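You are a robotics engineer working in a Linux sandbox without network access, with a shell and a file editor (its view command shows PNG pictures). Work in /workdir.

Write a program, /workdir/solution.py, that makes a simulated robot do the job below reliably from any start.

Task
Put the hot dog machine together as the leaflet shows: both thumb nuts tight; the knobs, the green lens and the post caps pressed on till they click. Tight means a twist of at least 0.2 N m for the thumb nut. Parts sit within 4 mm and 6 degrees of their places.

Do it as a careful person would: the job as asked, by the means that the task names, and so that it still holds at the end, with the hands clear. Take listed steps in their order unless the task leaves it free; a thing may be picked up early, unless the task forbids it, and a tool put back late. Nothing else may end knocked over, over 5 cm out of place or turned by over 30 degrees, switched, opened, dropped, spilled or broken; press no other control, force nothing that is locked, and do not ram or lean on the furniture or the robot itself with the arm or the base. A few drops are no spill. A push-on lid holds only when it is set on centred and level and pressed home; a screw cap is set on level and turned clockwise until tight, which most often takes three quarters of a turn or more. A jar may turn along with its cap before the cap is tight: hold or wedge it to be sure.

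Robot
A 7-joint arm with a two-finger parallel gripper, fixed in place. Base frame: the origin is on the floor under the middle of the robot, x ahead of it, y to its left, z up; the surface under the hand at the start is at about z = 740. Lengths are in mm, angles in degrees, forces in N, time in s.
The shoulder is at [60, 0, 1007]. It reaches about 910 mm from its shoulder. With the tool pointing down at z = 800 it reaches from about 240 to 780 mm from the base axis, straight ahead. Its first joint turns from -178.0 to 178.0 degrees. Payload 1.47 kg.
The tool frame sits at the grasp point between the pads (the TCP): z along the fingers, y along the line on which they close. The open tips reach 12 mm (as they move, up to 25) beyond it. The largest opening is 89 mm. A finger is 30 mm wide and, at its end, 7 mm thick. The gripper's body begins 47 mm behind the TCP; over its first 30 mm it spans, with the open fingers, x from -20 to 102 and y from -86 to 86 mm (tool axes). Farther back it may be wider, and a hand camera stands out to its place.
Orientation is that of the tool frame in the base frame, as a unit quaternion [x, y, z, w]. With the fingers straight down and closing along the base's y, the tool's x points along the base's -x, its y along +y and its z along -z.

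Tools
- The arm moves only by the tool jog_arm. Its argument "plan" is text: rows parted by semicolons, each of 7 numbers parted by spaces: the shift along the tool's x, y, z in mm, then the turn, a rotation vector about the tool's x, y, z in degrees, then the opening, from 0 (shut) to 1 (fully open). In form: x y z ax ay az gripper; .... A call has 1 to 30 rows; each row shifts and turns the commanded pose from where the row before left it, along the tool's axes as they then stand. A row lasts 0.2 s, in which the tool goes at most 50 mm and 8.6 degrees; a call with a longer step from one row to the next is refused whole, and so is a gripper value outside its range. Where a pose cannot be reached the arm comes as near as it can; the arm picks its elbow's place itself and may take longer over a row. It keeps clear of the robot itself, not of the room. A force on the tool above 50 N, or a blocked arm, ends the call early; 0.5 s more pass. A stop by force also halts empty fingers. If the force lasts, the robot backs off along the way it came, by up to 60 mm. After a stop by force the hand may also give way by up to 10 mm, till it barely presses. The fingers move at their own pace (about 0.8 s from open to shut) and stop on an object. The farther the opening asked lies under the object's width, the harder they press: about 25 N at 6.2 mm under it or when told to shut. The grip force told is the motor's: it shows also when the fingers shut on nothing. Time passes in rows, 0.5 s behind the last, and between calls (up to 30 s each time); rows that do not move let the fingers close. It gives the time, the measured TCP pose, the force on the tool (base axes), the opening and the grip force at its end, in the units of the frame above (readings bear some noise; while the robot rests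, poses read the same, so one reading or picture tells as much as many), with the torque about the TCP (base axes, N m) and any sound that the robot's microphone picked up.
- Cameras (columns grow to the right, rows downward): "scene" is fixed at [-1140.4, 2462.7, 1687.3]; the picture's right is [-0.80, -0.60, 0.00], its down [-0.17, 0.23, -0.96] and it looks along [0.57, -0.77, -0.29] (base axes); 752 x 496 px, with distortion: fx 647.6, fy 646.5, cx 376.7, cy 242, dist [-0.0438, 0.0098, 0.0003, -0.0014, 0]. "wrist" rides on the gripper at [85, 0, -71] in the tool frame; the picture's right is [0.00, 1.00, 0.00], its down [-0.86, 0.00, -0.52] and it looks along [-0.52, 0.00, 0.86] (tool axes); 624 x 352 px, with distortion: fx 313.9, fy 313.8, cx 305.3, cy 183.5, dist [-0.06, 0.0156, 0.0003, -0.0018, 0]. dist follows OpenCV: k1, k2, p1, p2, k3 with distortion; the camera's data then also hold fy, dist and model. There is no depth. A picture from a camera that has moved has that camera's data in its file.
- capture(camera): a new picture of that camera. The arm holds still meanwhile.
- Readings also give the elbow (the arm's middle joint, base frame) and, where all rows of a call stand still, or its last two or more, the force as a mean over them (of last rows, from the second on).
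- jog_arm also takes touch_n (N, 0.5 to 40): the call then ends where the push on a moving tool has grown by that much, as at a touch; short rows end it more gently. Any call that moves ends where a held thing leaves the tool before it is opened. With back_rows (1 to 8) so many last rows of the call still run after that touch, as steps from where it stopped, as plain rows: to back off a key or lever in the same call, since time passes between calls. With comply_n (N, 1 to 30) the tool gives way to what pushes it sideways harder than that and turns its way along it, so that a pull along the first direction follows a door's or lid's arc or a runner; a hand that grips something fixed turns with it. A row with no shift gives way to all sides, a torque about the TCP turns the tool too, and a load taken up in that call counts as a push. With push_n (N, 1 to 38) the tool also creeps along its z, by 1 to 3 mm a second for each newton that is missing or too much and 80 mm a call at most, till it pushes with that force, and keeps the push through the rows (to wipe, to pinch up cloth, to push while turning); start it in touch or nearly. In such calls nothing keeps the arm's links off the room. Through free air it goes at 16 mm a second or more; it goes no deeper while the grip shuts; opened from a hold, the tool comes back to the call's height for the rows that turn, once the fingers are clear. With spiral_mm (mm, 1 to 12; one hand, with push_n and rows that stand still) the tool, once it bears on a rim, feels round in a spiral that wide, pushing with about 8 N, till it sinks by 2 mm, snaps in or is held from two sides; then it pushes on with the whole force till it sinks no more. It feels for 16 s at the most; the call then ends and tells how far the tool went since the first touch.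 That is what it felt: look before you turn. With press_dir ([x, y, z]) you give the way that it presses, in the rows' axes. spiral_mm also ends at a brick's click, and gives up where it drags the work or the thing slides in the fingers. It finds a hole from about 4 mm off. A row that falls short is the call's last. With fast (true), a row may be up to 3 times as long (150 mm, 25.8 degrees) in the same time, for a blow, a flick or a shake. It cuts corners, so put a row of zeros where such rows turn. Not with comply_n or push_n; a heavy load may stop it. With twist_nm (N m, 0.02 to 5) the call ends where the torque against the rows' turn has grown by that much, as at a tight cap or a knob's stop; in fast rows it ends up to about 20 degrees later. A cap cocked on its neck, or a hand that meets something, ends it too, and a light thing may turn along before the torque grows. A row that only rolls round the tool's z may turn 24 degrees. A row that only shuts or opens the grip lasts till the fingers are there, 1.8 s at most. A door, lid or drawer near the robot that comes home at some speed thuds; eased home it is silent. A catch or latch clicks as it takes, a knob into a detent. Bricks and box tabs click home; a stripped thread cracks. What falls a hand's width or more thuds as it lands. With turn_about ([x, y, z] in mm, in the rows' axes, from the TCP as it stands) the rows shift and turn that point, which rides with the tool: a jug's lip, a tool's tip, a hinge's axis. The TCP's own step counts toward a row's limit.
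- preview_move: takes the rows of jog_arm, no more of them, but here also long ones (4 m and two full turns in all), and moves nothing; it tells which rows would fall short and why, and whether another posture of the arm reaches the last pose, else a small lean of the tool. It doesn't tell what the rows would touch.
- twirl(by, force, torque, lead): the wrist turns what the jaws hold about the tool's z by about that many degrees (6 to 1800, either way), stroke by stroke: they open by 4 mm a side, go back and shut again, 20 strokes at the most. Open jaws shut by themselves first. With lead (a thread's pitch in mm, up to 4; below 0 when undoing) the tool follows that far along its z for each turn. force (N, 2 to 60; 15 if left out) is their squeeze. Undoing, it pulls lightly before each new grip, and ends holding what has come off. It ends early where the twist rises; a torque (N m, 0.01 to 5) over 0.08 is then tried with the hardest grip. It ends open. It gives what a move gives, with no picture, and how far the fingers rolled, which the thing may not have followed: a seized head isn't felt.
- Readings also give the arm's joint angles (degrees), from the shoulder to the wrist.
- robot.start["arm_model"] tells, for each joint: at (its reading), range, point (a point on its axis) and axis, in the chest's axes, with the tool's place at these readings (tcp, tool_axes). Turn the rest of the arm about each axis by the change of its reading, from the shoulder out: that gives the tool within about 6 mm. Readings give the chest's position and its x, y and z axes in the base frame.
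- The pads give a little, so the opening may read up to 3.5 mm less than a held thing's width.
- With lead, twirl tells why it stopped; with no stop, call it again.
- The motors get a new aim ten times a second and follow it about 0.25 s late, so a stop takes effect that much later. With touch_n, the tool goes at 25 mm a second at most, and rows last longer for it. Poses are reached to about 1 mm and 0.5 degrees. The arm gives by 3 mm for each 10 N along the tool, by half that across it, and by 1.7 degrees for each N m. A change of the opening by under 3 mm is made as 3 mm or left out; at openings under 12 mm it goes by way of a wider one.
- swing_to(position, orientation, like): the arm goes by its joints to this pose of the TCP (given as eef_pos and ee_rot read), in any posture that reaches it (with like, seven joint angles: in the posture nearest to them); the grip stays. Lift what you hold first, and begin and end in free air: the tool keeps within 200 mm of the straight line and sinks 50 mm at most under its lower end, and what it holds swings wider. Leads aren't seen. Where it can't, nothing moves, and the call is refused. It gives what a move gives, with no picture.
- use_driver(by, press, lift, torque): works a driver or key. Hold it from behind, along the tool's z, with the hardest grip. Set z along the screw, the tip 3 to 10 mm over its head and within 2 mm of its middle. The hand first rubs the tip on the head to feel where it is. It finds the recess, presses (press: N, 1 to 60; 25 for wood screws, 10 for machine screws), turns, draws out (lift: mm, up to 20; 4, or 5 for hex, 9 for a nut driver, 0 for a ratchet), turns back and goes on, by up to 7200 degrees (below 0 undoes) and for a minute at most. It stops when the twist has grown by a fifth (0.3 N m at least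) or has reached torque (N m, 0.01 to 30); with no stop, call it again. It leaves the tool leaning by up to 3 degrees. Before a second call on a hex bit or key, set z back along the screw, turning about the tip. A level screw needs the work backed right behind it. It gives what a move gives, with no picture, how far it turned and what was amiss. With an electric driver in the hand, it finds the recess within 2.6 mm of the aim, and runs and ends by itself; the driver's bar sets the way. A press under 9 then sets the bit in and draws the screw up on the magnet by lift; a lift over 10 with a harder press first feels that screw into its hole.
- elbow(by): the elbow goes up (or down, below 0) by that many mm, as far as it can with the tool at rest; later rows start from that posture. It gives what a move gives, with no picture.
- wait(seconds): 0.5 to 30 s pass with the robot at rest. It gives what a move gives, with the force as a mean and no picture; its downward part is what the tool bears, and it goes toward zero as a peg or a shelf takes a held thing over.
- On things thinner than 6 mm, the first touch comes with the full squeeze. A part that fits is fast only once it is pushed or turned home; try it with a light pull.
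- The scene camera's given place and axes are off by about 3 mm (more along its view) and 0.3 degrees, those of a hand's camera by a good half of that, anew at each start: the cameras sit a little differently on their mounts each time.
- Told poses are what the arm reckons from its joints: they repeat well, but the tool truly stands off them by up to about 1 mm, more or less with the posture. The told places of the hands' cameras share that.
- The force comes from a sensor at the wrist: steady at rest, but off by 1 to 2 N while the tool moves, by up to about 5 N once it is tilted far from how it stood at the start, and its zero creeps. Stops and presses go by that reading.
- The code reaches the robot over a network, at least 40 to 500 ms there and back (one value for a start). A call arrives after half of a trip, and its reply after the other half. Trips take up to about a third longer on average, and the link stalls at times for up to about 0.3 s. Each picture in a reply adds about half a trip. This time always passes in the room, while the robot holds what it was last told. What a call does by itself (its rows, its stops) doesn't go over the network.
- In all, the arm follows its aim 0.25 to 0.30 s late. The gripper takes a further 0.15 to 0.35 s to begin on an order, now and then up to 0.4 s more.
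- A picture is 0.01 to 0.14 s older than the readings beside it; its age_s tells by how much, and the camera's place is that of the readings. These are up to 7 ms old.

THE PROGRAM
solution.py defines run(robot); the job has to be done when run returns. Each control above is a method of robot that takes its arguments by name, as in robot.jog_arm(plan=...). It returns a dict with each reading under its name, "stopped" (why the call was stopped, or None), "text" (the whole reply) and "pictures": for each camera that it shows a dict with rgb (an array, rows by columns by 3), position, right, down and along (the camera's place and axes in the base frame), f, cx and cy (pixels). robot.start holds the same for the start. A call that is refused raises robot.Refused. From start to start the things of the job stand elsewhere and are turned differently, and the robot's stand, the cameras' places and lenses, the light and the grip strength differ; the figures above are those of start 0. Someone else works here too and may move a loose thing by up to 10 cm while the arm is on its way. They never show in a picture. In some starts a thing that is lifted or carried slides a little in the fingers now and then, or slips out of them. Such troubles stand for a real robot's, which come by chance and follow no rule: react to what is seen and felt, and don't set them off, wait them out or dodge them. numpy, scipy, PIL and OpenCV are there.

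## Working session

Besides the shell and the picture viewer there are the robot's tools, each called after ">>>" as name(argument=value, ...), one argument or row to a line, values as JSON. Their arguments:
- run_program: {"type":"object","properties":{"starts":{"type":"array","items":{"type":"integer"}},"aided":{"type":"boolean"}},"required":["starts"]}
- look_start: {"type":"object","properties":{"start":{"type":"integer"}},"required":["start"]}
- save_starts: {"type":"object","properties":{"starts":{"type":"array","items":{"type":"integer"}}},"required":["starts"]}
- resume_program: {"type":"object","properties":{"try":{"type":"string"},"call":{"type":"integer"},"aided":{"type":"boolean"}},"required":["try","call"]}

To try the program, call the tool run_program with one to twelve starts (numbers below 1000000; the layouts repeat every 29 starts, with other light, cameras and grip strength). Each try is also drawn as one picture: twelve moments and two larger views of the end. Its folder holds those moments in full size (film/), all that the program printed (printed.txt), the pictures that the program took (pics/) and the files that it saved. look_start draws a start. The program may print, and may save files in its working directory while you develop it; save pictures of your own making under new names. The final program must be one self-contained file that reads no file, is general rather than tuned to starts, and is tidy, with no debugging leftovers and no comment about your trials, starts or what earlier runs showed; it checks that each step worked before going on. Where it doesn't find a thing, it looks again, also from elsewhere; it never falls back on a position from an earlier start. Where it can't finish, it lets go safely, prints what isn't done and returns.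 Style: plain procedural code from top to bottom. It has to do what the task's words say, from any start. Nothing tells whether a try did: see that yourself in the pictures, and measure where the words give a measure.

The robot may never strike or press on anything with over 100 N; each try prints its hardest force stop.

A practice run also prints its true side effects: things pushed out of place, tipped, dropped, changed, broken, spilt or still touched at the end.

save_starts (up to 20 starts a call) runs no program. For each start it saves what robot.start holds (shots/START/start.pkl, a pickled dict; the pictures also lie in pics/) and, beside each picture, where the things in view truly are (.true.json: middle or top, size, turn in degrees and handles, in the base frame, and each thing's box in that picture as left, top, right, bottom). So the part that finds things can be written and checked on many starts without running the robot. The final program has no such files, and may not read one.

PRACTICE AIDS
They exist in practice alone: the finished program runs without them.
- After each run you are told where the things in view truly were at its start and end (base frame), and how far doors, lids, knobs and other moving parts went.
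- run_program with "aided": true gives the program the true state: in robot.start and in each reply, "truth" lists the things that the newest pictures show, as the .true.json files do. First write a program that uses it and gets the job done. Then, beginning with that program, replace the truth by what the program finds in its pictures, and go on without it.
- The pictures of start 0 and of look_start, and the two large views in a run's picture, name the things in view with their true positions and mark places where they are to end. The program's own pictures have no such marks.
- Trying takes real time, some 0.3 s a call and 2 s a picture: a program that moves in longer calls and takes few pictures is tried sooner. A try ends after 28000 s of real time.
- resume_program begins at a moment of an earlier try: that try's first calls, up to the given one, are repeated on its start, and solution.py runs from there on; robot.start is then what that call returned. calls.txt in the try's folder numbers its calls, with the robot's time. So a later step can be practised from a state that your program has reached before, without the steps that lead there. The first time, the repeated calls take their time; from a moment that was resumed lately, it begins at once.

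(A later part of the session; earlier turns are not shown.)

```bash
cd /workdir && cat src/a_shapes.py src/b_arm.py
```

```text
"""Puts the hot dog machine together in the order of its leaflet, by the wrist camera and by touch.

Lengths are in mm, angles in degrees, and a pose is a 4 x 4 matrix in the base frame.
"""
from functools import lru_cache
from itertools import islice, product
from types import SimpleNamespace

import cv2
import numpy as np
from scipy.spatial.transform import Rotation

TABLE = 740.0
SHOULDER = np.array([60.0, 0.0, 1007.0])
FULL_OPENING = 89.0

now = SimpleNamespace()


# ---------------------------------------------------------------- poses

def shift(x=0.0, y=0.0, z=0.0):
    pose = np.eye(4)
    pose[:3, 3] = x, y, z
    return pose


def turn(x=0.0, y=0.0, z=0.0):
    pose = np.eye(4)
    pose[:3, :3] = cv2.Rodrigues(np.radians([x, y, z]))[0]
    return pose


def frame(x=0.0, y=0.0, z=0.0, yaw=0.0):
    return shift(x, y, z) @ turn(z=yaw)


def step_pose(step):
    return shift(*step[:3]) @ turn(*step[3:])


def step_between(start, end):
    """Shift and rotation vector that lead from one pose to another, in the first one's axes."""
    change = np.linalg.inv(start) @ end
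    return np.r_[change[:3, 3], Rotation.from_matrix(change[:3, :3]).as_rotvec(degrees=True)]


def moved(pose, points):
    return points @ pose[:3, :3].T + pose[:3, 3]


def yaw_of(pose):
    return np.degrees(np.arctan2(pose[1, 0], pose[0, 0]))


def lean_of(pose):
    return np.degrees(np.arccos(np.clip(-pose[2, 2], -1, 1)))


def tilt_of(pose):
    return 180 - lean_of(pose)


def wrapped(angle):
    return (angle + 180) % 360 - 180


def bearing(point):
    """Direction of a point as seen from the shoulder."""
    return np.degrees(np.arctan2(point[1] - SHOULDER[1], point[0] - SHOULDER[0]))


def apart(a, b):
    return np.linalg.norm(a[:2, 3] - b[:2, 3])


def downward(side, pitch=0.0, roll=0.0):
    """Fingers down with the camera toward side; pitch swings the fingers toward the camera's side."""
    return turn(z=side) @ turn(x=180) @ turn(y=pitch) @ turn(x=roll)


CAMERA = shift(85.1, 0, -70.8) @ turn(-24.38, -24.39, 87.57)


# ---------------------------------------------------------------- shapes
# A shape is a list of solids (axis, low corner, high corner): boxes have no axis, cylinders have one.

def box(x0, x1, y0, y1, z0, z1):
    corners = np.array([[x0, y0, z0], [x1, y1, z1]], float)
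    return None, corners.min(0), corners.max(0)


def peg(radius, z0, z1, x=0.0, y=0.0):
    return (2,) + box(x - radius, x + radius, y - radius, y + radius, z0, z1)[1:]


def rod(radius, x0, x1, y=0.0, z=0.0):
    return (0,) + box(x0, x1, y - radius, y + radius, z - radius, z + radius)[1:]


def line(start, end):
    """An edge that is only drawn on a surface: a cylinder with no thickness."""
    return int(np.abs(np.subtract(end, start)).argmax()), np.minimum(start, end) + 0.0, np.maximum(start, end) + 0.0


def walls(outer, inner, z0, z1):
    """Four walls between two rectangles, each given as x0, x1, y0, y1."""
    return [box(outer[0], inner[0], outer[2], outer[3], z0, z1), box(inner[1], outer[1], outer[2], outer[3], z0, z1),
            box(inner[0], inner[1], outer[2], inner[2], z0, z1), box(inner[0], inner[1], inner[3], outer[3], z0, z1)]


def square(x, y, half):
    return x - half, x + half, y - half, y + half


def machine_shape():
    """The origin lies on the table under the middle of the well, and the front panel toward -y."""
    shape = [box(-165, 165, -160, -95, 4, 54.2), box(-125, 125, -95, 95, 4, 50), peg(4, 54.2, 62.6, 0, -138)]
    for s in (-1, 1):
        shape += walls((*sorted((s * 125, s * 165)), -95, 95), (*sorted((s * 128.8, s * 141.8)), -88.8, 88.8), 4, 85.2)
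        shape += walls(square(s * 148, -113, 12), square(s * 148, -113, 8.5), 54.2, 75.3)
        shape += [box(-125, 125, s * 85.3, s * 95, 50, 75), peg(3, 85.2, 120.6, s * 150.6),
                  peg(7.8, 54.2, 57, s * 60, -138), peg(2.9, 57, 68.5, s * 60, -138)]
    return shape


SHAPES = {
    'machine': machine_shape(),
    'tray': walls((-121, 121, -81, 81), (-118, 118, -78, 78), 0, 18) + [box(-38, 38, -6, 6, 2, 26)],
    'strip': [box(-88, 88, -6, 6, 0, 16)] + [box(max(x - 12.2, -88), min(x + 12.2, 88), -6, 6, 16, 28) for x in range(-90, 91, 36)],
    'roller': [rod(12, -107.5, 107.5), rod(4.5, -141, 141), rod(8, -128, -125), rod(8, 125, 128)],
    'cover': [box(-95, 95, -14, 8.5, 0, 23), box(-95, 95, 8.5, 28, 20, 23), peg(3.8, 0, 0), peg(3.8, 23, 23)],
    'nut': [peg(12.7, 4, 14.4), peg(8, 0, 4), peg(4, 0, 0), peg(4, 14.4, 14.4)],
    'lens': [peg(8, 0, 9), peg(4.5, 0, 0), peg(7, 12.8, 12.8)],
    'knob': [peg(16.8, 0, 13.3), peg(3.3, 0, 0), peg(15.5, 18.7, 18.7), peg(11.2, 20, 20)],
    'post': [box(-8, 8, -8, 8, 0, 20), peg(9, 20, 150)],
    'groove': [line((-1.5, y, 150), end) for y, end in ((-2.6, (8.6, -2.6, 150)), (2.6, (8.6, 2.6, 150)), (-2.6, (-1.5, 2.6, 150)))],
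    'pane': [box(-148, 148, -2, 2, 0, 112)],
    'cap': [peg(12.5, 0, 13.2), peg(9.4, 0, 0), peg(9, 16.2, 16.2)],
    'holder': [box(-205, 205, -18, 18, 0, 8), box(-75, 75, -24, 24, 0, 8)],
    'rack': [box(s * 66, s * 78, -119, 119, 0, 23) for s in (-1, 1)],
    'leaflet': [box(-215, 215, 0.46 * z, 135, z, z + 30) for z in range(0, 270, 30)],
    'stand': [peg(80, 0, 400)],
}
ROUND = ('nut', 'lens', 'knob', 'cap')


def tip_depth(opening):
    """How far the finger tips reach beyond the TCP."""
    return np.interp(opening, [0, 13, 27, 40, 53, 70, 89], [24.5, 25, 25, 24.4, 22.4, 18.5, 12])


def hand_shape(opening):
    tip, pad = tip_depth(opening), opening / 2
    shape = [box(-38, 38, -max(56, pad + 42), max(56, pad + 42), -130, -47), box(38, 104, -22, 22, -105, -58),
             box(-60, -38, -20, 20, -115, -62), box(-65, 65, -65, 65, -260, -130)]
    for s in (-1, 1):
        shape += [box(-15, 15, s * pad, s * (pad + 7), tip - 38, tip), box(-11, 11, s * pad, s * (pad + 12.5), tip - 38, tip - 12),
                  box(-16, 16, s * (pad + 4), s * (pad + 24), -47, tip - 36), box(-16, 16, s * (pad + 20), s * (pad + 35), -55, tip - 51)]
    return shape


def distance_to(shape, points):
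    """How far each point is from the shape; below zero inside it."""
    nearest = np.full(len(points), np.inf)
    for axis, low, high in shape:
        half, offset = (high - low) / 2, np.abs(points - (low + high) / 2).T
        if axis is None:
            over = offset - half[:, None]
        else:
            over = np.array([offset[axis] - half[axis], np.hypot(offset[axis - 1], offset[axis - 2]) - half[axis - 1]])
        nearest = np.minimum(nearest, np.sqrt((np.maximum(over, 0) ** 2).sum(0)) + np.minimum(over.max(0), 0))
    return nearest


def hidden(shape, points, eye, swell=-0.15):
    """Which points lie behind the shape as seen from the eye."""
    found = np.zeros(len(points), bool)
    for axis, low, high in shape:
        half = (high - low) / 2 + swell
        if half.min() <= 0:
            continue
        start, way = (points - (low + high) / 2) / half, (eye - points) / half + 1e-9
        ends = np.array([(-1 - start) / way, (1 - start) / way])
        enter, leave = ends.min(0).max(1), ends.max(0).min(1)
        if axis is not None:
            start, way = np.delete(start, axis, 1), np.delete(way, axis, 1)
            a, b, c = (way ** 2).sum(1), (start * way).sum(1), (start ** 2).sum(1) - 1
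            root = np.sqrt(np.maximum(b * b - a * c, 0))
            enter, leave = np.maximum(enter, (-b - root) / a), np.minimum(leave, (-b + root) / a)
        found |= np.minimum(leave, 1) > np.maximum(enter, 0)
    return found


def edge_points(shape, eye):
    """Points on the edges and outlines that the eye sees, with the edge's direction at each."""
    units, rows = np.eye(3), []
    for axis, low, high in shape:
        middle, half = (low + high) / 2, (high - low) / 2
        for a in range(3) if axis is None else [axis]:
            u, v, w = units[a], units[(a + 1) % 3], units[(a + 2) % 3]
            count = int(half[a] / 1.25)
            row = middle + np.outer((np.arange(count) + 0.5) / max(count, 1) * 2 - 1, u * half)
            if axis is None:
                rows += [(row + (s * v + t * w) * half, u, s * v, t * w) for s, t in product((-1, 1), repeat=2) if count > 1]
                continue
            radius = half @ v
            angle = np.linspace(0, 2 * np.pi, max(12, int(radius * 4)), endpoint=False)
            out = np.outer(np.cos(angle), v) + np.outer(np.sin(angle), w)
            rows += [(middle + s * u * half + radius * out, np.cross(u, out), s * u, 0 * u) for s in ((-1, 1) if half[a] else (1,)) if radius]
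            sight = complex((eye - middle) @ v, (eye - middle) @ w)
            for s in (-1, 1) if abs(sight) > 1.1 * radius else ():
                graze = np.angle(sight) + s * np.arccos(radius / abs(sight))
                rows.append((row + radius * (np.cos(graze) * v + np.sin(graze) * w), u, 0 * u, 0 * u))
    points, along, one, other = (np.vstack([np.broadcast_to(edge[i], edge[0].shape) for edge in rows]) for i in range(4))
    keep = ~hidden(shape, points, eye)
    for probe in (one - other, other - one, one + other):
        keep &= (distance_to(shape, points + 0.3 * probe) > 0) | ~other.any(1)
    return points[keep], along[keep]


def skin_points(shape, spacing):
    """Points all over the surfaces of a shape."""
    clouds = []
    for axis, low, high in shape:
        unit = np.stack(np.meshgrid(*[np.linspace(-1, 1, int(size / spacing) + 2) for size in high - low]), -1).reshape(-1, 3)
        unit = unit[np.abs(unit).max(1) == 1]
        if axis is not None:
            across = np.arange(3) != axis
            unit[:, across] /= np.maximum(np.linalg.norm(unit[:, across], axis=1, keepdims=True), 1)
        clouds.append((low + high) / 2 + unit * (high - low) / 2)
    return np.vstack(clouds)


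@lru_cache(None)
def skin_of(kind):
    return skin_points(SHAPES[kind], 6)


@lru_cache(None)
def bounds(kind):
    return skin_of(kind).min(0), skin_of(kind).max(0)


def middle_of(kind, pose):
    return moved(pose, np.mean(bounds(kind), 0))


def resting(kind, pose, height=TABLE):
    """The pose, raised or lowered till the thing's lowest point is at the height."""
    return shift(z=height - moved(pose, skin_of(kind))[:, 2].min()) @ pose


# ---------------------------------------------------------------- arm

class Mishap(Exception):
    """A step did not go as it should."""


def tool_pose():
    pose = shift(*now.reply['eef_pos'])
    pose[:3, :3] = Rotation.from_quat(now.reply['ee_rot']).as_matrix()
    return pose


def jog(steps, **options):
    """Runs rows with the present grip and keeps track of the pose that the arm has been told."""
    for first in range(0, len(steps), 30):
        rows = np.round(steps[first:first + 30], 3)
        plan = '; '.join(' '.join('%.3f' % value for value in (*row, now.grip / FULL_OPENING)) for row in rows)
        now.reply = now.robot.jog_arm(plan=plan, **options)
        now.clicked |= bool(now.reply.get('heard'))
        for row in rows:
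            now.aim = now.aim @ step_pose(row)
        if now.reply['stopped'] or 'out of reach' in now.reply['text']:
            now.aim = tool_pose()
            return False
    return True


def follow(poses, stride=45.0, **options):
    """Goes through the poses in straight lines; tells whether it got to the last one."""
    steps, here = [], now.aim
    for goal in poses:
        whole = step_between(here, goal)
        count = int(max(np.linalg.norm(whole[:3]) / stride, np.linalg.norm(whole[3:]) / 8)) + 1
        for left in range(count, 0, -1):
            steps.append(step_between(here, goal) / left)
            here = here @ step_pose(steps[-1])
    return jog(steps, **options)


def move(poses, stride=45.0):
    if not follow(poses, stride):
        raise Mishap('the arm was stopped on its way')


def set_grip(opening):
    now.grip = min(opening, FULL_OPENING)
    jog([np.zeros(6)] * 2)


def feel_down(depth, force=5.0, stride=3.0):
    """Goes straight down till something is felt; tells whether that happened."""
    start = now.aim
    if follow([shift(z=-depth) @ start], stride, touch_n=force):
        return False
    now.aim = shift(z=tool_pose()[2, 3] - start[2, 3]) @ start
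    return True


def push_down(force, **options):
    """Presses straight down with a force; the hand stays where that leaves it."""
    axes = now.aim[:3, :3].copy()
    jog([np.zeros(6)] * 8, push_n=force, press_dir=(-axes[2]).tolist(), **options)
    now.aim = tool_pose()
    now.aim[:3, :3] = axes


def unwind():
    """Rolls the hand back to the middle of the last joint's range."""
    roll = -now.reply['joint angles'][6]
    jog([np.array([0, 0, 0, 0, 0, roll / 9])] * 9)


def wrist_distance(pose):
    """How far the wrist's centre is from the shoulder with the tool at this pose."""
    out = pose[:3, 3] - 247 * pose[:3, 2] - SHOULDER
    crank = np.r_[out[:2], 0]
    crank -= (crank @ pose[:3, 2]) * pose[:3, 2]
    return np.linalg.norm(out - 76 * crank / np.linalg.norm(crank))


def wrist_roll(pose):
    """The camera's side, counted from straight outward."""
    return wrapped(yaw_of(pose) - bearing(pose[:3, 3] - 247 * pose[:3, 2]))


def in_reach(pose, spare=0.0):
    return 132 + spare < wrist_distance(pose) < 642 - spare and abs(wrist_roll(pose)) < 171 - spare / 2


def drawn_in(pose):
    """The pose, shifted toward or away from the shoulder till the arm reaches it."""
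    for _ in range(40):
        distance = wrist_distance(pose)
        if 132 < distance < 642:
            break
        pose = frame(yaw=bearing(pose[:3, 3])) @ shift(5 if distance < 300 else -5) @ frame(yaw=-bearing(pose[:3, 3])) @ pose
    return pose


def swing(goal):
    """Goes to a pose by the joints, with the elbow up and the wrist unwound; tells whether there was such a way."""
    like = [float(bearing(goal[:3, 3])), 0, 0, 90, 0, 90, -float(wrist_roll(goal))]
    try:
        now.reply = now.robot.swing_to(position=goal[:3, 3].tolist(), orientation=Rotation.from_matrix(goal[:3, :3]).as_quat().tolist(), like=like)
    except now.robot.Refused:
        return False
    now.aim = tool_pose() if now.reply['stopped'] else goal
    return True


# ---------------------------------------------------------------- free room

@lru_cache(None)
def hand_points(opening):
    shape = hand_shape(opening)
    fingers = [solid for solid in shape if solid[2][2] > -5]
    return np.vstack([skin_points(shape, 13), skin_points(fingers, 5)])


def clearance(pose, points, without=(), enough=15.0):
    """How near points that ride on the pose come to the things around, but for some things or kinds."""
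    points, nearest = moved(pose, points), enough
    for thing in now.things:
        if not any(other is thing or other == thing.kind for other in (*without, now.held)):
            local, (low, high) = moved(np.linalg.inv(thing.pose), points), bounds(thing.kind)
            local = local[((local > low - nearest) & (local < high + nearest)).all(1)]
            if len(local):
                nearest = min(nearest, distance_to(SHAPES[thing.kind], local).min())
    return nearest


def over_table(pose, opening):
    """How high the finger tips are over the table; the rest of the hand has to keep farther off."""
    points = hand_points(opening)
    return (moved(pose, points)[:, 2] - 0.1 * (tip_depth(opening) - points[:, 2])).min() - TABLE


def cells_of(points):
    return tuple(np.clip(points[:, :2] / 5 + 250, 0, 499).astype(int).T)


def height_map():
    """How high the things reach within 20 mm of each 5 mm cell of the table."""
    heights = np.full((500, 500), TABLE + 12, np.float32)
    for thing in now.things:
        if thing is not now.held and thing.kind != 'stand':
            points = moved(thing.pose, skin_of(thing.kind))
            np.maximum.at(heights, cells_of(points), points[:, 2])
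    return cv2.dilate(heights, cv2.getStructuringElement(cv2.MORPH_ELLIPSE, (9, 9)))


def arc(start, goal, bulge):
    """Poses that swing round the shoulder from the start to the goal, bulging aside by so much on the way."""
    ends = []
    for pose in (start, goal):
        angle, side = bearing(pose[:3, 3]), yaw_of(pose)
        roll = wrist_roll(pose) + wrapped(side - wrist_roll(pose) - angle)
        ends.append(np.r_[angle, np.linalg.norm(pose[:2, 3] - SHOULDER[:2]), pose[2, 3], roll, step_between(downward(side), pose)[3:]])
    change, chord = np.abs(ends[1] - ends[0]), goal[:3, 3] - start[:3, 3]
    aside = bulge * np.array([-chord[1], chord[0], 0]) / (apart(start, goal) + 1)
    count = int(max((apart(start, goal) + abs(bulge)) / 16, (change[0] + change[3:].max()) / 6.5)) + 2
    path = []
    for share, (angle, radius, z, roll, *tilt) in zip(np.linspace(0, np.pi, count), np.linspace(ends[0], ends[1], count)):
        spot = moved(frame(*SHOULDER[:2], z, angle), np.array([radius, 0, 0])) + aside * np.sin(share)
        path.append(drawn_in(shift(*spot) @ downward(bearing(spot) + roll) @ turn(*tilt)))
    return path


def lifted(path, points, heights):
    """The path, lifted till the points that ride on it clear the height map."""
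    rise = np.array([(heights[cells_of(cloud)] + 20 - cloud[:, 2]).max() for cloud in (moved(pose, points) for pose in path)])
    rise[[0, -1]] = np.maximum(rise[[0, -1]], 0)
    levels = np.array([pose[2, 3] for pose in path]) + (rise if now.held else np.maximum(rise, 0))
    steps = np.abs(np.subtract.outer(*[np.arange(len(path))] * 2))
    levels = (levels - 10 * np.maximum(steps - (1 if now.held else 3), 0)).max(1)
    return [drawn_in(shift(z=level - pose[2, 3]) @ pose) for pose, level in zip(path, levels)]


def exposure(path):
    """A way counts for more the higher it takes a load, and it has to keep over the table."""
    spots = np.array([pose[:3, 3] for pose in path])
    outside = np.array([max(-cv2.pointPolygonTest(now.outline, spot[:2].tolist(), True), 0) for spot in spots])
    return (np.linalg.norm(np.diff(spots, axis=0), axis=1) * (spots[:, 2] - TABLE + 30 * outside)[1:]).sum()


def travel(goal):
    """Takes the hand to the goal; what it holds is carried low and slowly, round tall things rather than over them."""
    points, heights = hand_points(round(now.reply['opening'])), height_map()
    if now.held:
        points = np.vstack([points, moved(now.grasp, skin_of(now.held.kind))])
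        path = min((lifted(arc(now.aim, goal, bulge), points, heights) for bulge in (0, 70, -70, 140, -140, 210, -210)), key=exposure)
        move(path + [goal], 24)
    else:
        move(lifted(arc(now.aim, goal, 0), points, heights) + [goal])
    miss = step_between(tool_pose(), goal)
    if np.linalg.norm(miss[:3]) > 1.6 or np.linalg.norm(miss[3:]) > 0.55:
        now.aim = tool_pose()
        move([goal], 10)


def go_to(goal):
    """Takes the empty hand to the goal and sets the arm's posture there."""
    travel(goal)
    if abs(wrapped(now.reply['joint angles'][2])) > 8:
        swing(goal)
```

```bash
cd /workdir && cat src/c_fit.py src/d_find.py
```

```text
# ---------------------------------------------------------------- pictures

# The tray's inner edges are black on black.
VISIBLE_EDGES = {'tray': 0.65}


def take_view():
    return make_view(now.robot.capture(camera='wrist')['pictures']['wrist'], now.reply['eef_pos'], now.reply['opening'])


def make_view(picture, position, opening):
    """The camera's axes are told more finely than the tool's, but its place is better reckoned from the tool's."""
    tool = shift(*position)
    tool[:3, :3] = Rotation.from_matrix(np.array([picture['right'], picture['down'], picture['along']]).T @ CAMERA[:3, :3].T).as_matrix()
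    image = cv2.GaussianBlur(np.asarray(picture['rgb'], np.float32), (0, 0), 0.6)
    return SimpleNamespace(image=image, camera=tool @ CAMERA, tool=tool, opening=opening, focal=np.array([picture['f'], picture['fy']]),
                           centre=np.array([picture['cx'], picture['cy']]), bend=picture['dist'])


def eye_of(view):
    return (view.camera @ now.mount)[:3, 3]


def project(view, points, mount=None):
    """Where points show in the picture; those behind the camera or far aside land outside it."""
    local = moved(np.linalg.inv(view.camera @ (now.mount if mount is None else mount)), points)
    depth = np.maximum(local[..., 2], 1e-3)
    x, y = np.clip(local[..., 0] / depth, -1.6, 1.6), np.clip(local[..., 1] / depth, -1.2, 1.2)
    k1, k2, p1, p2 = view.bend[:4]
    r2 = x * x + y * y
    scale = 1 + k1 * r2 + k2 * r2 * r2
    bent = np.stack([x * scale + 2 * p1 * x * y + p2 * (r2 + 2 * x * x), y * scale + 2 * p2 * x * y + p1 * (r2 + 2 * y * y)], -1)
    return bent * view.focal + view.centre


def sample(image, pixels, smooth=cv2.INTER_LINEAR):
    return cv2.remap(image, pixels.astype(np.float32), None, smooth, borderMode=cv2.BORDER_REPLICATE)


def in_sight(view, points, thing=None):
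    """Which points are in the picture and hidden neither by the fingers nor by another thing."""
    pixels, eye = project(view, points), eye_of(view)
    seen = (pixels > 3).all(1) & (pixels < np.array(view.image.shape[1::-1]) - 4).all(1)
    screens = [(hand_shape(view.opening)[4:], view.tool, 1.5)]
    screens += [(SHAPES[other.kind], other.pose, -0.15) for other in now.things if other is not thing and other.kind not in ('stand', 'pane', 'rack')]
    for shape, pose, swell in screens:
        back = np.linalg.inv(pose)
        seen[seen] = ~hidden(shape, moved(back, points[seen]), moved(back, eye), swell)
    return seen


def match_edges(view, points, along, window):
    """The nearest clear edge in the picture across each point: its pixel, its normal and how clear it is."""
    pixels = project(view, points)
    tangent = project(view, points + 0.5 * along) - pixels
    normal = tangent[:, ::-1] * [-1, 1] / (np.linalg.norm(tangent, axis=1, keepdims=True) + 1e-9)
    offsets = np.arange(-window - 1, window + 1.01, 0.25)
    profile = sample(view.image, pixels[:, None] + offsets[:, None] * normal[:, None], cv2.INTER_CUBIC)
    slope, offsets = profile[:, 4:] - profile[:, :-4], offsets[2:-2]
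    total, count = slope.copy(), np.ones(len(points))
    for k in (-2, -1, 1, 2):
        same = (np.linalg.norm(np.roll(points, k, 0) - points, axis=1) < 3.3 * abs(k)) & ((np.roll(along, k, 0) * along).sum(1) > 0.8)
        total += np.roll(slope, k, 0) * same[:, None, None]
        count += same
    strength = np.linalg.norm(total, axis=2) / count[:, None]
    left, middle, right = strength[:, :-2], strength[:, 1:-1], strength[:, 2:]
    peaks = np.where((middle >= left) & (middle > right), middle, 0)
    best = np.arange(len(points)), (np.sqrt(peaks) * np.exp(-(offsets[1:-1] / window) ** 2)).argmax(1)
    fine = np.clip(0.5 * (left - right)[best] / ((left - 2 * middle + right)[best] - 1e-9), -0.5, 0.5)
    return pixels + normal * (offsets[1:-1][best[1]] + 0.25 * fine)[:, None], normal, np.clip(peaks[best] / 20, 0, 1)


def fit(views, thing, spread, windows=(7, 5, 3, 2, 1.5), start=None, pivot=None, near=None, mount_spread=np.zeros(6)):
    """The pose at which the thing's edges lie on those in the pictures, and the share of them that do.

    spread tells how far it may be shifted and turned in its own axes or those of the pivot, and mount_spread
    the same for the camera on its mount. With near, only the edges round that point count.
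    """
    start = thing.pose if start is None else start
    pivot = start if pivot is None else pivot
    spread, riding = np.r_[spread, mount_spread], np.linalg.inv(pivot) @ start
    free, change, mount = np.flatnonzero(spread), np.zeros(12), now.mount
    for window in windows:
        pose, pairs = pivot @ step_pose(change[:6]) @ riding, []
        for view in views:
            points, along = edge_points(SHAPES[thing.kind], moved(np.linalg.inv(pose), eye_of(view)))
            seen = in_sight(view, moved(pose, points), thing)
            if seen.sum() > 5:
                pixels, normal, weight = match_edges(view, moved(pose, points[seen]), along[seen] @ pose[:3, :3].T, window)
                focus = np.ones(seen.sum()) if near is None else np.exp(-(np.linalg.norm(moved(pose, points[seen]) - near, axis=1) / 130) ** 2)
                pairs.append((view, points[seen], pixels, normal, weight, focus))
        if not pairs:
            return start, 0.0

        def misses(values):
            tried, tried_mount = pivot @ step_pose(values[:6]) @ riding, mount @ step_pose(values[6:])
            return np.concatenate([((project(view, moved(tried, points), tried_mount) - pixels) * normal).sum(1)
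                                   for view, points, pixels, normal, _, _ in pairs])

        weight, focus = (np.concatenate([pair[i] for pair in pairs]) for i in (4, 5))
        for _ in range(3):
            miss = misses(change)
            slopes = np.array([(misses(change + 1e-3 * np.eye(12)[i]) - miss) / 1e-3 for i in free])
            trust = weight * focus / (1 + (4 * miss / window) ** 2)
            change[free] -= np.linalg.solve(slopes * trust @ slopes.T + np.diag(spread[free] ** -2.0),
                                            slopes @ (trust * miss) + change[free] / spread[free] ** 2)
        now.mount = mount @ step_pose(change[6:])
    on_edge = (np.abs(misses(change)) < 0.8) & (weight > 0.25)
    return pivot @ step_pose(change[:6]) @ riding, (on_edge * focus).sum() / max(focus.sum(), 15) / VISIBLE_EDGES.get(thing.kind, 1)


# ---------------------------------------------------------------- finding things

def patch(x0, x1, y0, y1):
    return np.stack(np.meshgrid(np.arange(x0, x1 + 0.1, 2), np.arange(y0, y1 + 0.1, 2)), -1).reshape(-1, 2)


def fourfold(points):
    return np.vstack([points * signs for signs in product((-1, 1), repeat=2)])


def ring(inner, outer):
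    points = patch(-outer, outer, -outer, outer)
    return points[np.abs(np.hypot(*points.T) - (inner + outer) / 2) <= (outer - inner) / 2]


def bar(colour, height, length, width):
    """The look of a long thing: its colour on it, also at its ends, and not beside it on either side."""
    x, y = length / 2, width / 2
    return [(colour, height, fourfold(patch(0, x - 3, 0, y - 3))), (colour, height, fourfold(patch(x - 40, x - 3, 0, y - 3))),
            ('not ' + colour, height, patch(-x, x, y + 6, y + 10)), ('not ' + colour, height, patch(-x, x, -y - 10, -y - 6))]


# How each kind looks from above: the turns to try, and colours that are there (or not) at a height and at points of it.
LOOKS = {
    'machine': (360, [('red', 85, fourfold(patch(146, 162, 0, 86))), ('red', 54, patch(-120, 120, -154, -110)),
                      ('not red', 54, fourfold(patch(0, 90, 0, 50))), ('not red', 54, patch(-160, 160, -190, -176))]),
    'leaflet': (360, [('steel', 8, patch(-200, 200, 6, 14)), ('table', 0, patch(-200, 200, -20, -8)),
                      ('red', 24, patch(120, 190, 8, 14)), ('table', 0, patch(222, 236, 0, 30))]),
    'holder': (180, bar('wood', 8, 410, 36) + [('not wood', 8, fourfold(patch(212, 240, 0, 14)))]),
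    'rack': (180, [('wood', 16, patch(-76, -68, -118, 118)), ('wood', 16, patch(68, 76, -118, 118)),
                   ('not wood', 16, fourfold(patch(88, 100, 0, 118)))]),
    'tray': (180, bar('dark', 12, 242, 162) + [('steel', 26, patch(-30, 30, -2, 2))]),
    'cover': (180, bar('dark', 20, 190, 42)[:2] + [('not dark', 20, fourfold(patch(0, 94, 26, 30))), ('not dark', 20, fourfold(patch(102, 108, 0, 14)))]),
    'roller': (180, bar('steel', 12, 215, 24) + [('not steel', 12, fourfold(patch(114, 140, 10, 14)))]),
    'strip': (180, bar('white', 28, 176, 12) + [('not white', 28, fourfold(patch(96, 116, 0, 4)))]),
    'knob': (1, [('dark', 16, ring(12, 16)), ('steel', 20, ring(0, 6)), ('not dark', 8, ring(26, 30))]),
    'nut': (1, [('brass', 12, ring(6, 10)), ('not brass', 8, ring(20, 24))]),
    'cap': (1, [('red', 12, ring(0, 10)), ('not red', 8, ring(20, 24)), ('not red', 8, ring(26, 40))]),
    'lens': (1, [('green', 12, ring(0, 6)), ('not green', 8, ring(16, 20))]),
}
# How a part may rest in the outline that was found for it.
RESTS = {'cover': [shift(y=-7), turn(z=180) @ shift(y=-7)], 'roller': [shift(x, 0, 12) for x in (0, -7, 7)]}
STANDING_SPREAD = {'post': [3, 3, 0, 1, 1, 0], 'pane': [3, 3, 0, 3, 0, 1]}
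HOLDER_SLOTS = {'post': [frame(-187, 0, 8), frame(187, 0, 8, 180)], 'pane': [frame(z=8)]}
MOUNT_SPREAD = [2, 2, 3, 0.2, 0.2, 0.2]


def colours_of(view):
    """For each colour, how much each pixel has it, judged against the table's own colour."""
    red, green, blue = np.log((view.image + 4) / (now.table_colour + 4)).transpose(2, 0, 1).astype(np.float32)
    light, warm, cool = (red + green + blue) / 3, red - green, blue - green

    def ramp(values, none, full):
        return np.clip((values - none) / (full - none), 0, 1)

    grey = ramp(cool, 0.04, 0.1) * ramp(warm, 0.2, 0.1)
    return {'red': ramp(warm, 0.2, 0.4) * ramp(cool, -0.3, -0.15), 'green': ramp(warm, -0.2, -0.4), 'brass': ramp(cool, -0.4, -0.6) * ramp(warm, 0.5, 0.35),
            'wood': ramp(warm, 0.07, 0.14) * ramp(warm, 0.45, 0.3) * ramp(cool, -0.04, -0.12),
            'dark': ramp(light + 0.3 * (1 - grey), -0.15, -0.45) * ramp(warm, 0.3, 0.15),
            'steel': grey * ramp(light, -0.75, -0.45), 'pale': grey * ramp(light, -0.3, 0.2), 'white': grey * ramp(light, 0.2, 0.45),
            'table': ramp(np.hypot(warm, cool), 0.13, 0.08)}


def free_of_fingers(view):
    mask = np.ones(view.image.shape[:2], np.float32)
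    for solid in hand_shape(view.opening)[4:]:
        pixels = project(view, moved(view.tool, skin_points([solid], 10)))
        cv2.fillConvexPoly(mask, cv2.convexHull(pixels.astype(np.int32)), 0)
    return cv2.erode(mask, np.ones((7, 7)))


def chart(views, middle, half, cell):
    """A square of the table round the middle, on which the pictures' colours are laid out at any height."""
    steps = np.arange(-half, half + 1, cell)
    grid = np.stack(np.meshgrid(middle[0] + steps, middle[1] + steps, [TABLE]), -1)[:, :, 0]
    return SimpleNamespace(views=views, grid=grid, cell=cell, pixels={}, layers={},
                           colours=[colours_of(view) for view in views], masks=[free_of_fingers(view) for view in views])


def layer(area, colour, height):
    """How much each cell has a colour in the mean of the pictures; for its lack, one picture is proof enough."""
    if height not in area.pixels:
        area.pixels[height] = [project(view, area.grid + [0, 0, height]).astype(np.float32) for view in area.views]
    if (colour, height) not in area.layers:
        shown = [colours[colour] if colour in colours else 1 - colours[colour[4:]] for colours in area.colours]
        values, seen = (np.array([cv2.remap(image, pixels, None, cv2.INTER_LINEAR) for image, pixels in zip(images, area.pixels[height])])
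                        for images in (np.multiply(shown, area.masks), area.masks))
        area.layers[colour, height] = (np.maximum(values.max(0), 0.7 - seen.max(0)) if colour.startswith('not ')
                                       else values.sum(0) / np.maximum(seen.sum(0), 0.5))
    return area.layers[colour, height]


def candidates(area, look, heights=(0,), possible=1.0):
    """The poses at which the colours match a look, each with its score, from the best one down."""
    turns, terms = look
    reach = max(np.abs(points).max() for _, _, points in terms)
    best, best_yaw, best_height = np.zeros((3,) + area.grid.shape[:2])
    possible = possible * (np.abs(np.linalg.norm(area.grid[..., :2] - SHOULDER[:2], axis=2) - 560) < 400)
    for yaw in np.arange(0, turns, np.degrees(1.5 * area.cell / reach)):
        scores = [possible] * len(heights)
        for colour, height, points in terms:
            cells = np.round(points @ turn(z=yaw)[:2, :2].T / area.cell).astype(int)
            low = np.minimum(cells.min(0), 0)
            kernel = np.zeros(np.maximum(cells.max(0), 0)[::-1] - low[::-1] + 1, np.float32)
            np.add.at(kernel, tuple((cells - low).T[::-1]), 1 / len(cells))
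            scores = [score * cv2.filter2D(layer(area, colour, height + raised), -1, kernel, anchor=(-low).tolist(), borderType=cv2.BORDER_CONSTANT)
                      for score, raised in zip(scores, heights)]
        for score, raised in zip(scores, heights):
            best_yaw[score > best], best_height[score > best] = yaw, raised
            best = np.maximum(best, score)
    while best.max() > 0.03:
        at = np.unravel_index(best.argmax(), best.shape)
        pose = frame(*area.grid[at] + [0, 0, best_height[at]], best_yaw[at])
        yield best[at], pose
        best[(np.abs(moved(np.linalg.inv(pose), area.grid)[..., :2]) < np.abs(terms[0][2]).max(0) + [14, 7]).all(2)] = 0


def new_thing(kind, pose, square=True):
    """A thing is square when it rests upright and level on the table or in its holder."""
    return SimpleNamespace(kind=kind, pose=pose, square=square, examined=False, done=False)


def flat_spread(kind, far=4.0):
    """How far a thing that rests on something level may be off."""
    return [far, far, 0, 0, 0, 0 if kind in ROUND else far / 2]


def overlaps(thing, depth=0.0):
    core = [(axis, np.minimum(low + 5, (low + high) / 2), np.maximum(high - 5, (low + high) / 2)) for axis, low, high in SHAPES[thing.kind]]
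    return clearance(thing.pose, skin_points(core, 8), ('rack', 'holder')) < -depth


def find(area, kind, wanted, heights=(0,)):
    """Adds up to so many new upright things of the kind to the known ones, by their colours and then by their edges."""
    options, found, rests = [], [], RESTS.get(kind, [np.eye(4)])
    on_table = cv2.blur(layer(area, 'table', 0), (200 // area.cell,) * 2) > 0.08
    for height in heights:
        free = (pose for pose in candidates(area, LOOKS[kind], [height], on_table) if not overlaps(new_thing(kind, pose[1] @ rests[0])))
        for (score, pose), rest in product(islice(free, wanted + 4), rests):
            thing = new_thing(kind, pose @ rest)
            if score > 0.06:
                thing.pose, quality = fit(area.views, thing, flat_spread(kind))
                options.append((score * quality ** 3, quality, thing))
    for merit, quality, thing in sorted(options, key=lambda option: -option[0]):
        if len(found) < wanted and quality > 0.3 and merit > 0.015 and not overlaps(thing):
            found.append(thing)
            now.things.append(thing)
    return found


# ---------------------------------------------------------------- parts that may lie in any way

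def blob(colour, radius):
    return 1, [(colour, 0, ring(0, radius - 4)), ('not ' + colour, 0, ring(radius + 6, radius + 10))]


def streak(colour, length, width):
    return 180, bar(colour, 0, length, width) + [('not ' + colour, 0, fourfold(patch(length / 2 + 8, length / 2 + 14, 0, width / 2)))]


# How each kind looks round its middle, however it lies.
ROUGH_LOOKS = {
    'tray': (180, [('dark', 0, fourfold(patch(0, 118, 10, 78))), ('steel', 13, patch(-34, 34, -2, 2)), ('not steel', 13, fourfold(patch(0, 60, 14, 30)))]),
    'strip': streak('pale', 176, 16),
    'roller': (180, [('steel', 0, fourfold(patch(0, 104, 0, 8)))] + [('brass', 0, patch(x - 3, x + 3, -5, 5)) for x in (-126.5, 126.5)]),
    'cover': streak('dark', 190, 38),
    'nut': blob('brass', 12),
    'lens': blob('green', 8),
    'knob': blob('dark', 17),
    'post': streak('steel', 150, 18),
    'cap': blob('red', 12),
}
# The turns about its middle that take an upright part to the ways in which it can lie.
ON_SIDE = [turn(z=yaw) @ turn(y=90) for yaw in range(0, 360, 45)]
LIES = {kind: [turn(), turn(x=180)] + ON_SIDE for kind in ROUND} | {
    'tray': [turn()],
    'strip': [shift(x) @ turn(x=roll) for x in (0, -11, 11) for roll in (0, 90, -90)],
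    'roller': [shift(x) for x in (0, -6, 6)],
    'cover': [side @ turn(x=roll) for side in (turn(), turn(z=180)) for roll in (0, -45, 90, 180)],
    'post': [shift(x) @ side for x in (0, -8, 8) for side in ON_SIDE[::4]],
}


def coloured(views, part):
    """How much of what the pictures would show of the part has its colour."""
    shares = []
    for view in views:
        points = skin_of(part.kind)
        points = moved(part.pose, points[~hidden(SHAPES[part.kind], points, moved(np.linalg.inv(part.pose), eye_of(view)))])
        pixels = project(view, points + 0.15 * (middle_of(part.kind, part.pose) - points) * (part.kind in ROUND))[in_sight(view, points, part)]
        shares += list(sample(colours_of(view)[ROUGH_LOOKS[part.kind][1][0][0]], pixels[None])[0]) if len(pixels) else []
    return np.mean(shares) if shares else 0.0


def settle(views, kind, middle, windows=(9, 6, 4, 3, 2, 1.5)):
    """The way of lying round a middle that best fits the pictures: how well it does, and the part."""
    options, centre = [], shift(*-np.mean(bounds(kind), 0))
    yaw, slope = (15, 15) if kind in ROUND else (3, 5)
    for lie in LIES[kind]:
        pose = middle @ lie @ centre
        levels = [resting(kind, pose, height) for height in (TABLE, TABLE + 12)[:1 + (kind == 'roller')]]
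        for level in levels:
            if abs(level[2, 3] - pose[2, 3]) < 25:
                part = new_thing(kind, level, square=tilt_of(level) < 1)
                part.pose, quality = fit(views, part, [5, 5, 0, 0, 0, yaw], windows, pivot=shift(*middle_of(kind, level)))
                options.append((quality + 0.05, part))
        for tip in (0,) if middle[2, 3] < TABLE + 25 else (0, -2 * slope, 2 * slope):
            part = new_thing(kind, middle @ turn(y=tip) @ lie @ centre, square=False)
            part.pose, quality = fit(views, part, [5, 5, 6, 15 * (kind != 'roller'), slope, yaw], windows, pivot=middle)
            if all(np.abs(moved(part.pose - level, skin_of(kind))[:, 2]).max() > 4.5 for level in levels):
                options.append((quality, part))
    for quality, part in sorted(options, key=lambda option: -option[0]):
        if not overlaps(part, 4) and moved(part.pose, skin_of(kind))[:, 2].min() > TABLE - 4:
            return quality * min(coloured(views, part) / 0.3, 1), part
    return 0.0, None


def sift(area, kind, spot):
    """Yields the likeliest places of a part that is not among the known ones; the nearer the spot, the likelier."""
    forward, doubtful = turn(z=now.ahead)[:2, 0], []
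    likely = area.grid[..., :2] @ forward > (now.outline @ forward).min() - 25
    if spot is not None:
        likely = likely / (1 + ((area.grid[..., :2] - spot[:2]) ** 2).sum(2) / 350 ** 2)
    for heights in ([12], range(20, 150, 10)):
        found = candidates(area, ROUGH_LOOKS[kind], heights, likely)
        for score, middle in islice((option for option in found if clearance(option[1], np.eye(3)[[2]] * 3, ('rack', 'holder')) > -4.5), 4):
            quality, part = settle(area.views, kind, middle, (7, 4, 2.5, 1.5))
            if quality > 0.65:
                yield frame(*middle_of(kind, part.pose), yaw_of(middle))
            elif quality > 0.3:
                doubtful.append((score ** 0.5 * quality ** 2, frame(*middle_of(kind, part.pose), yaw_of(middle))))
    yield from (middle for _, middle in sorted(doubtful, key=lambda option: -option[0]))
```

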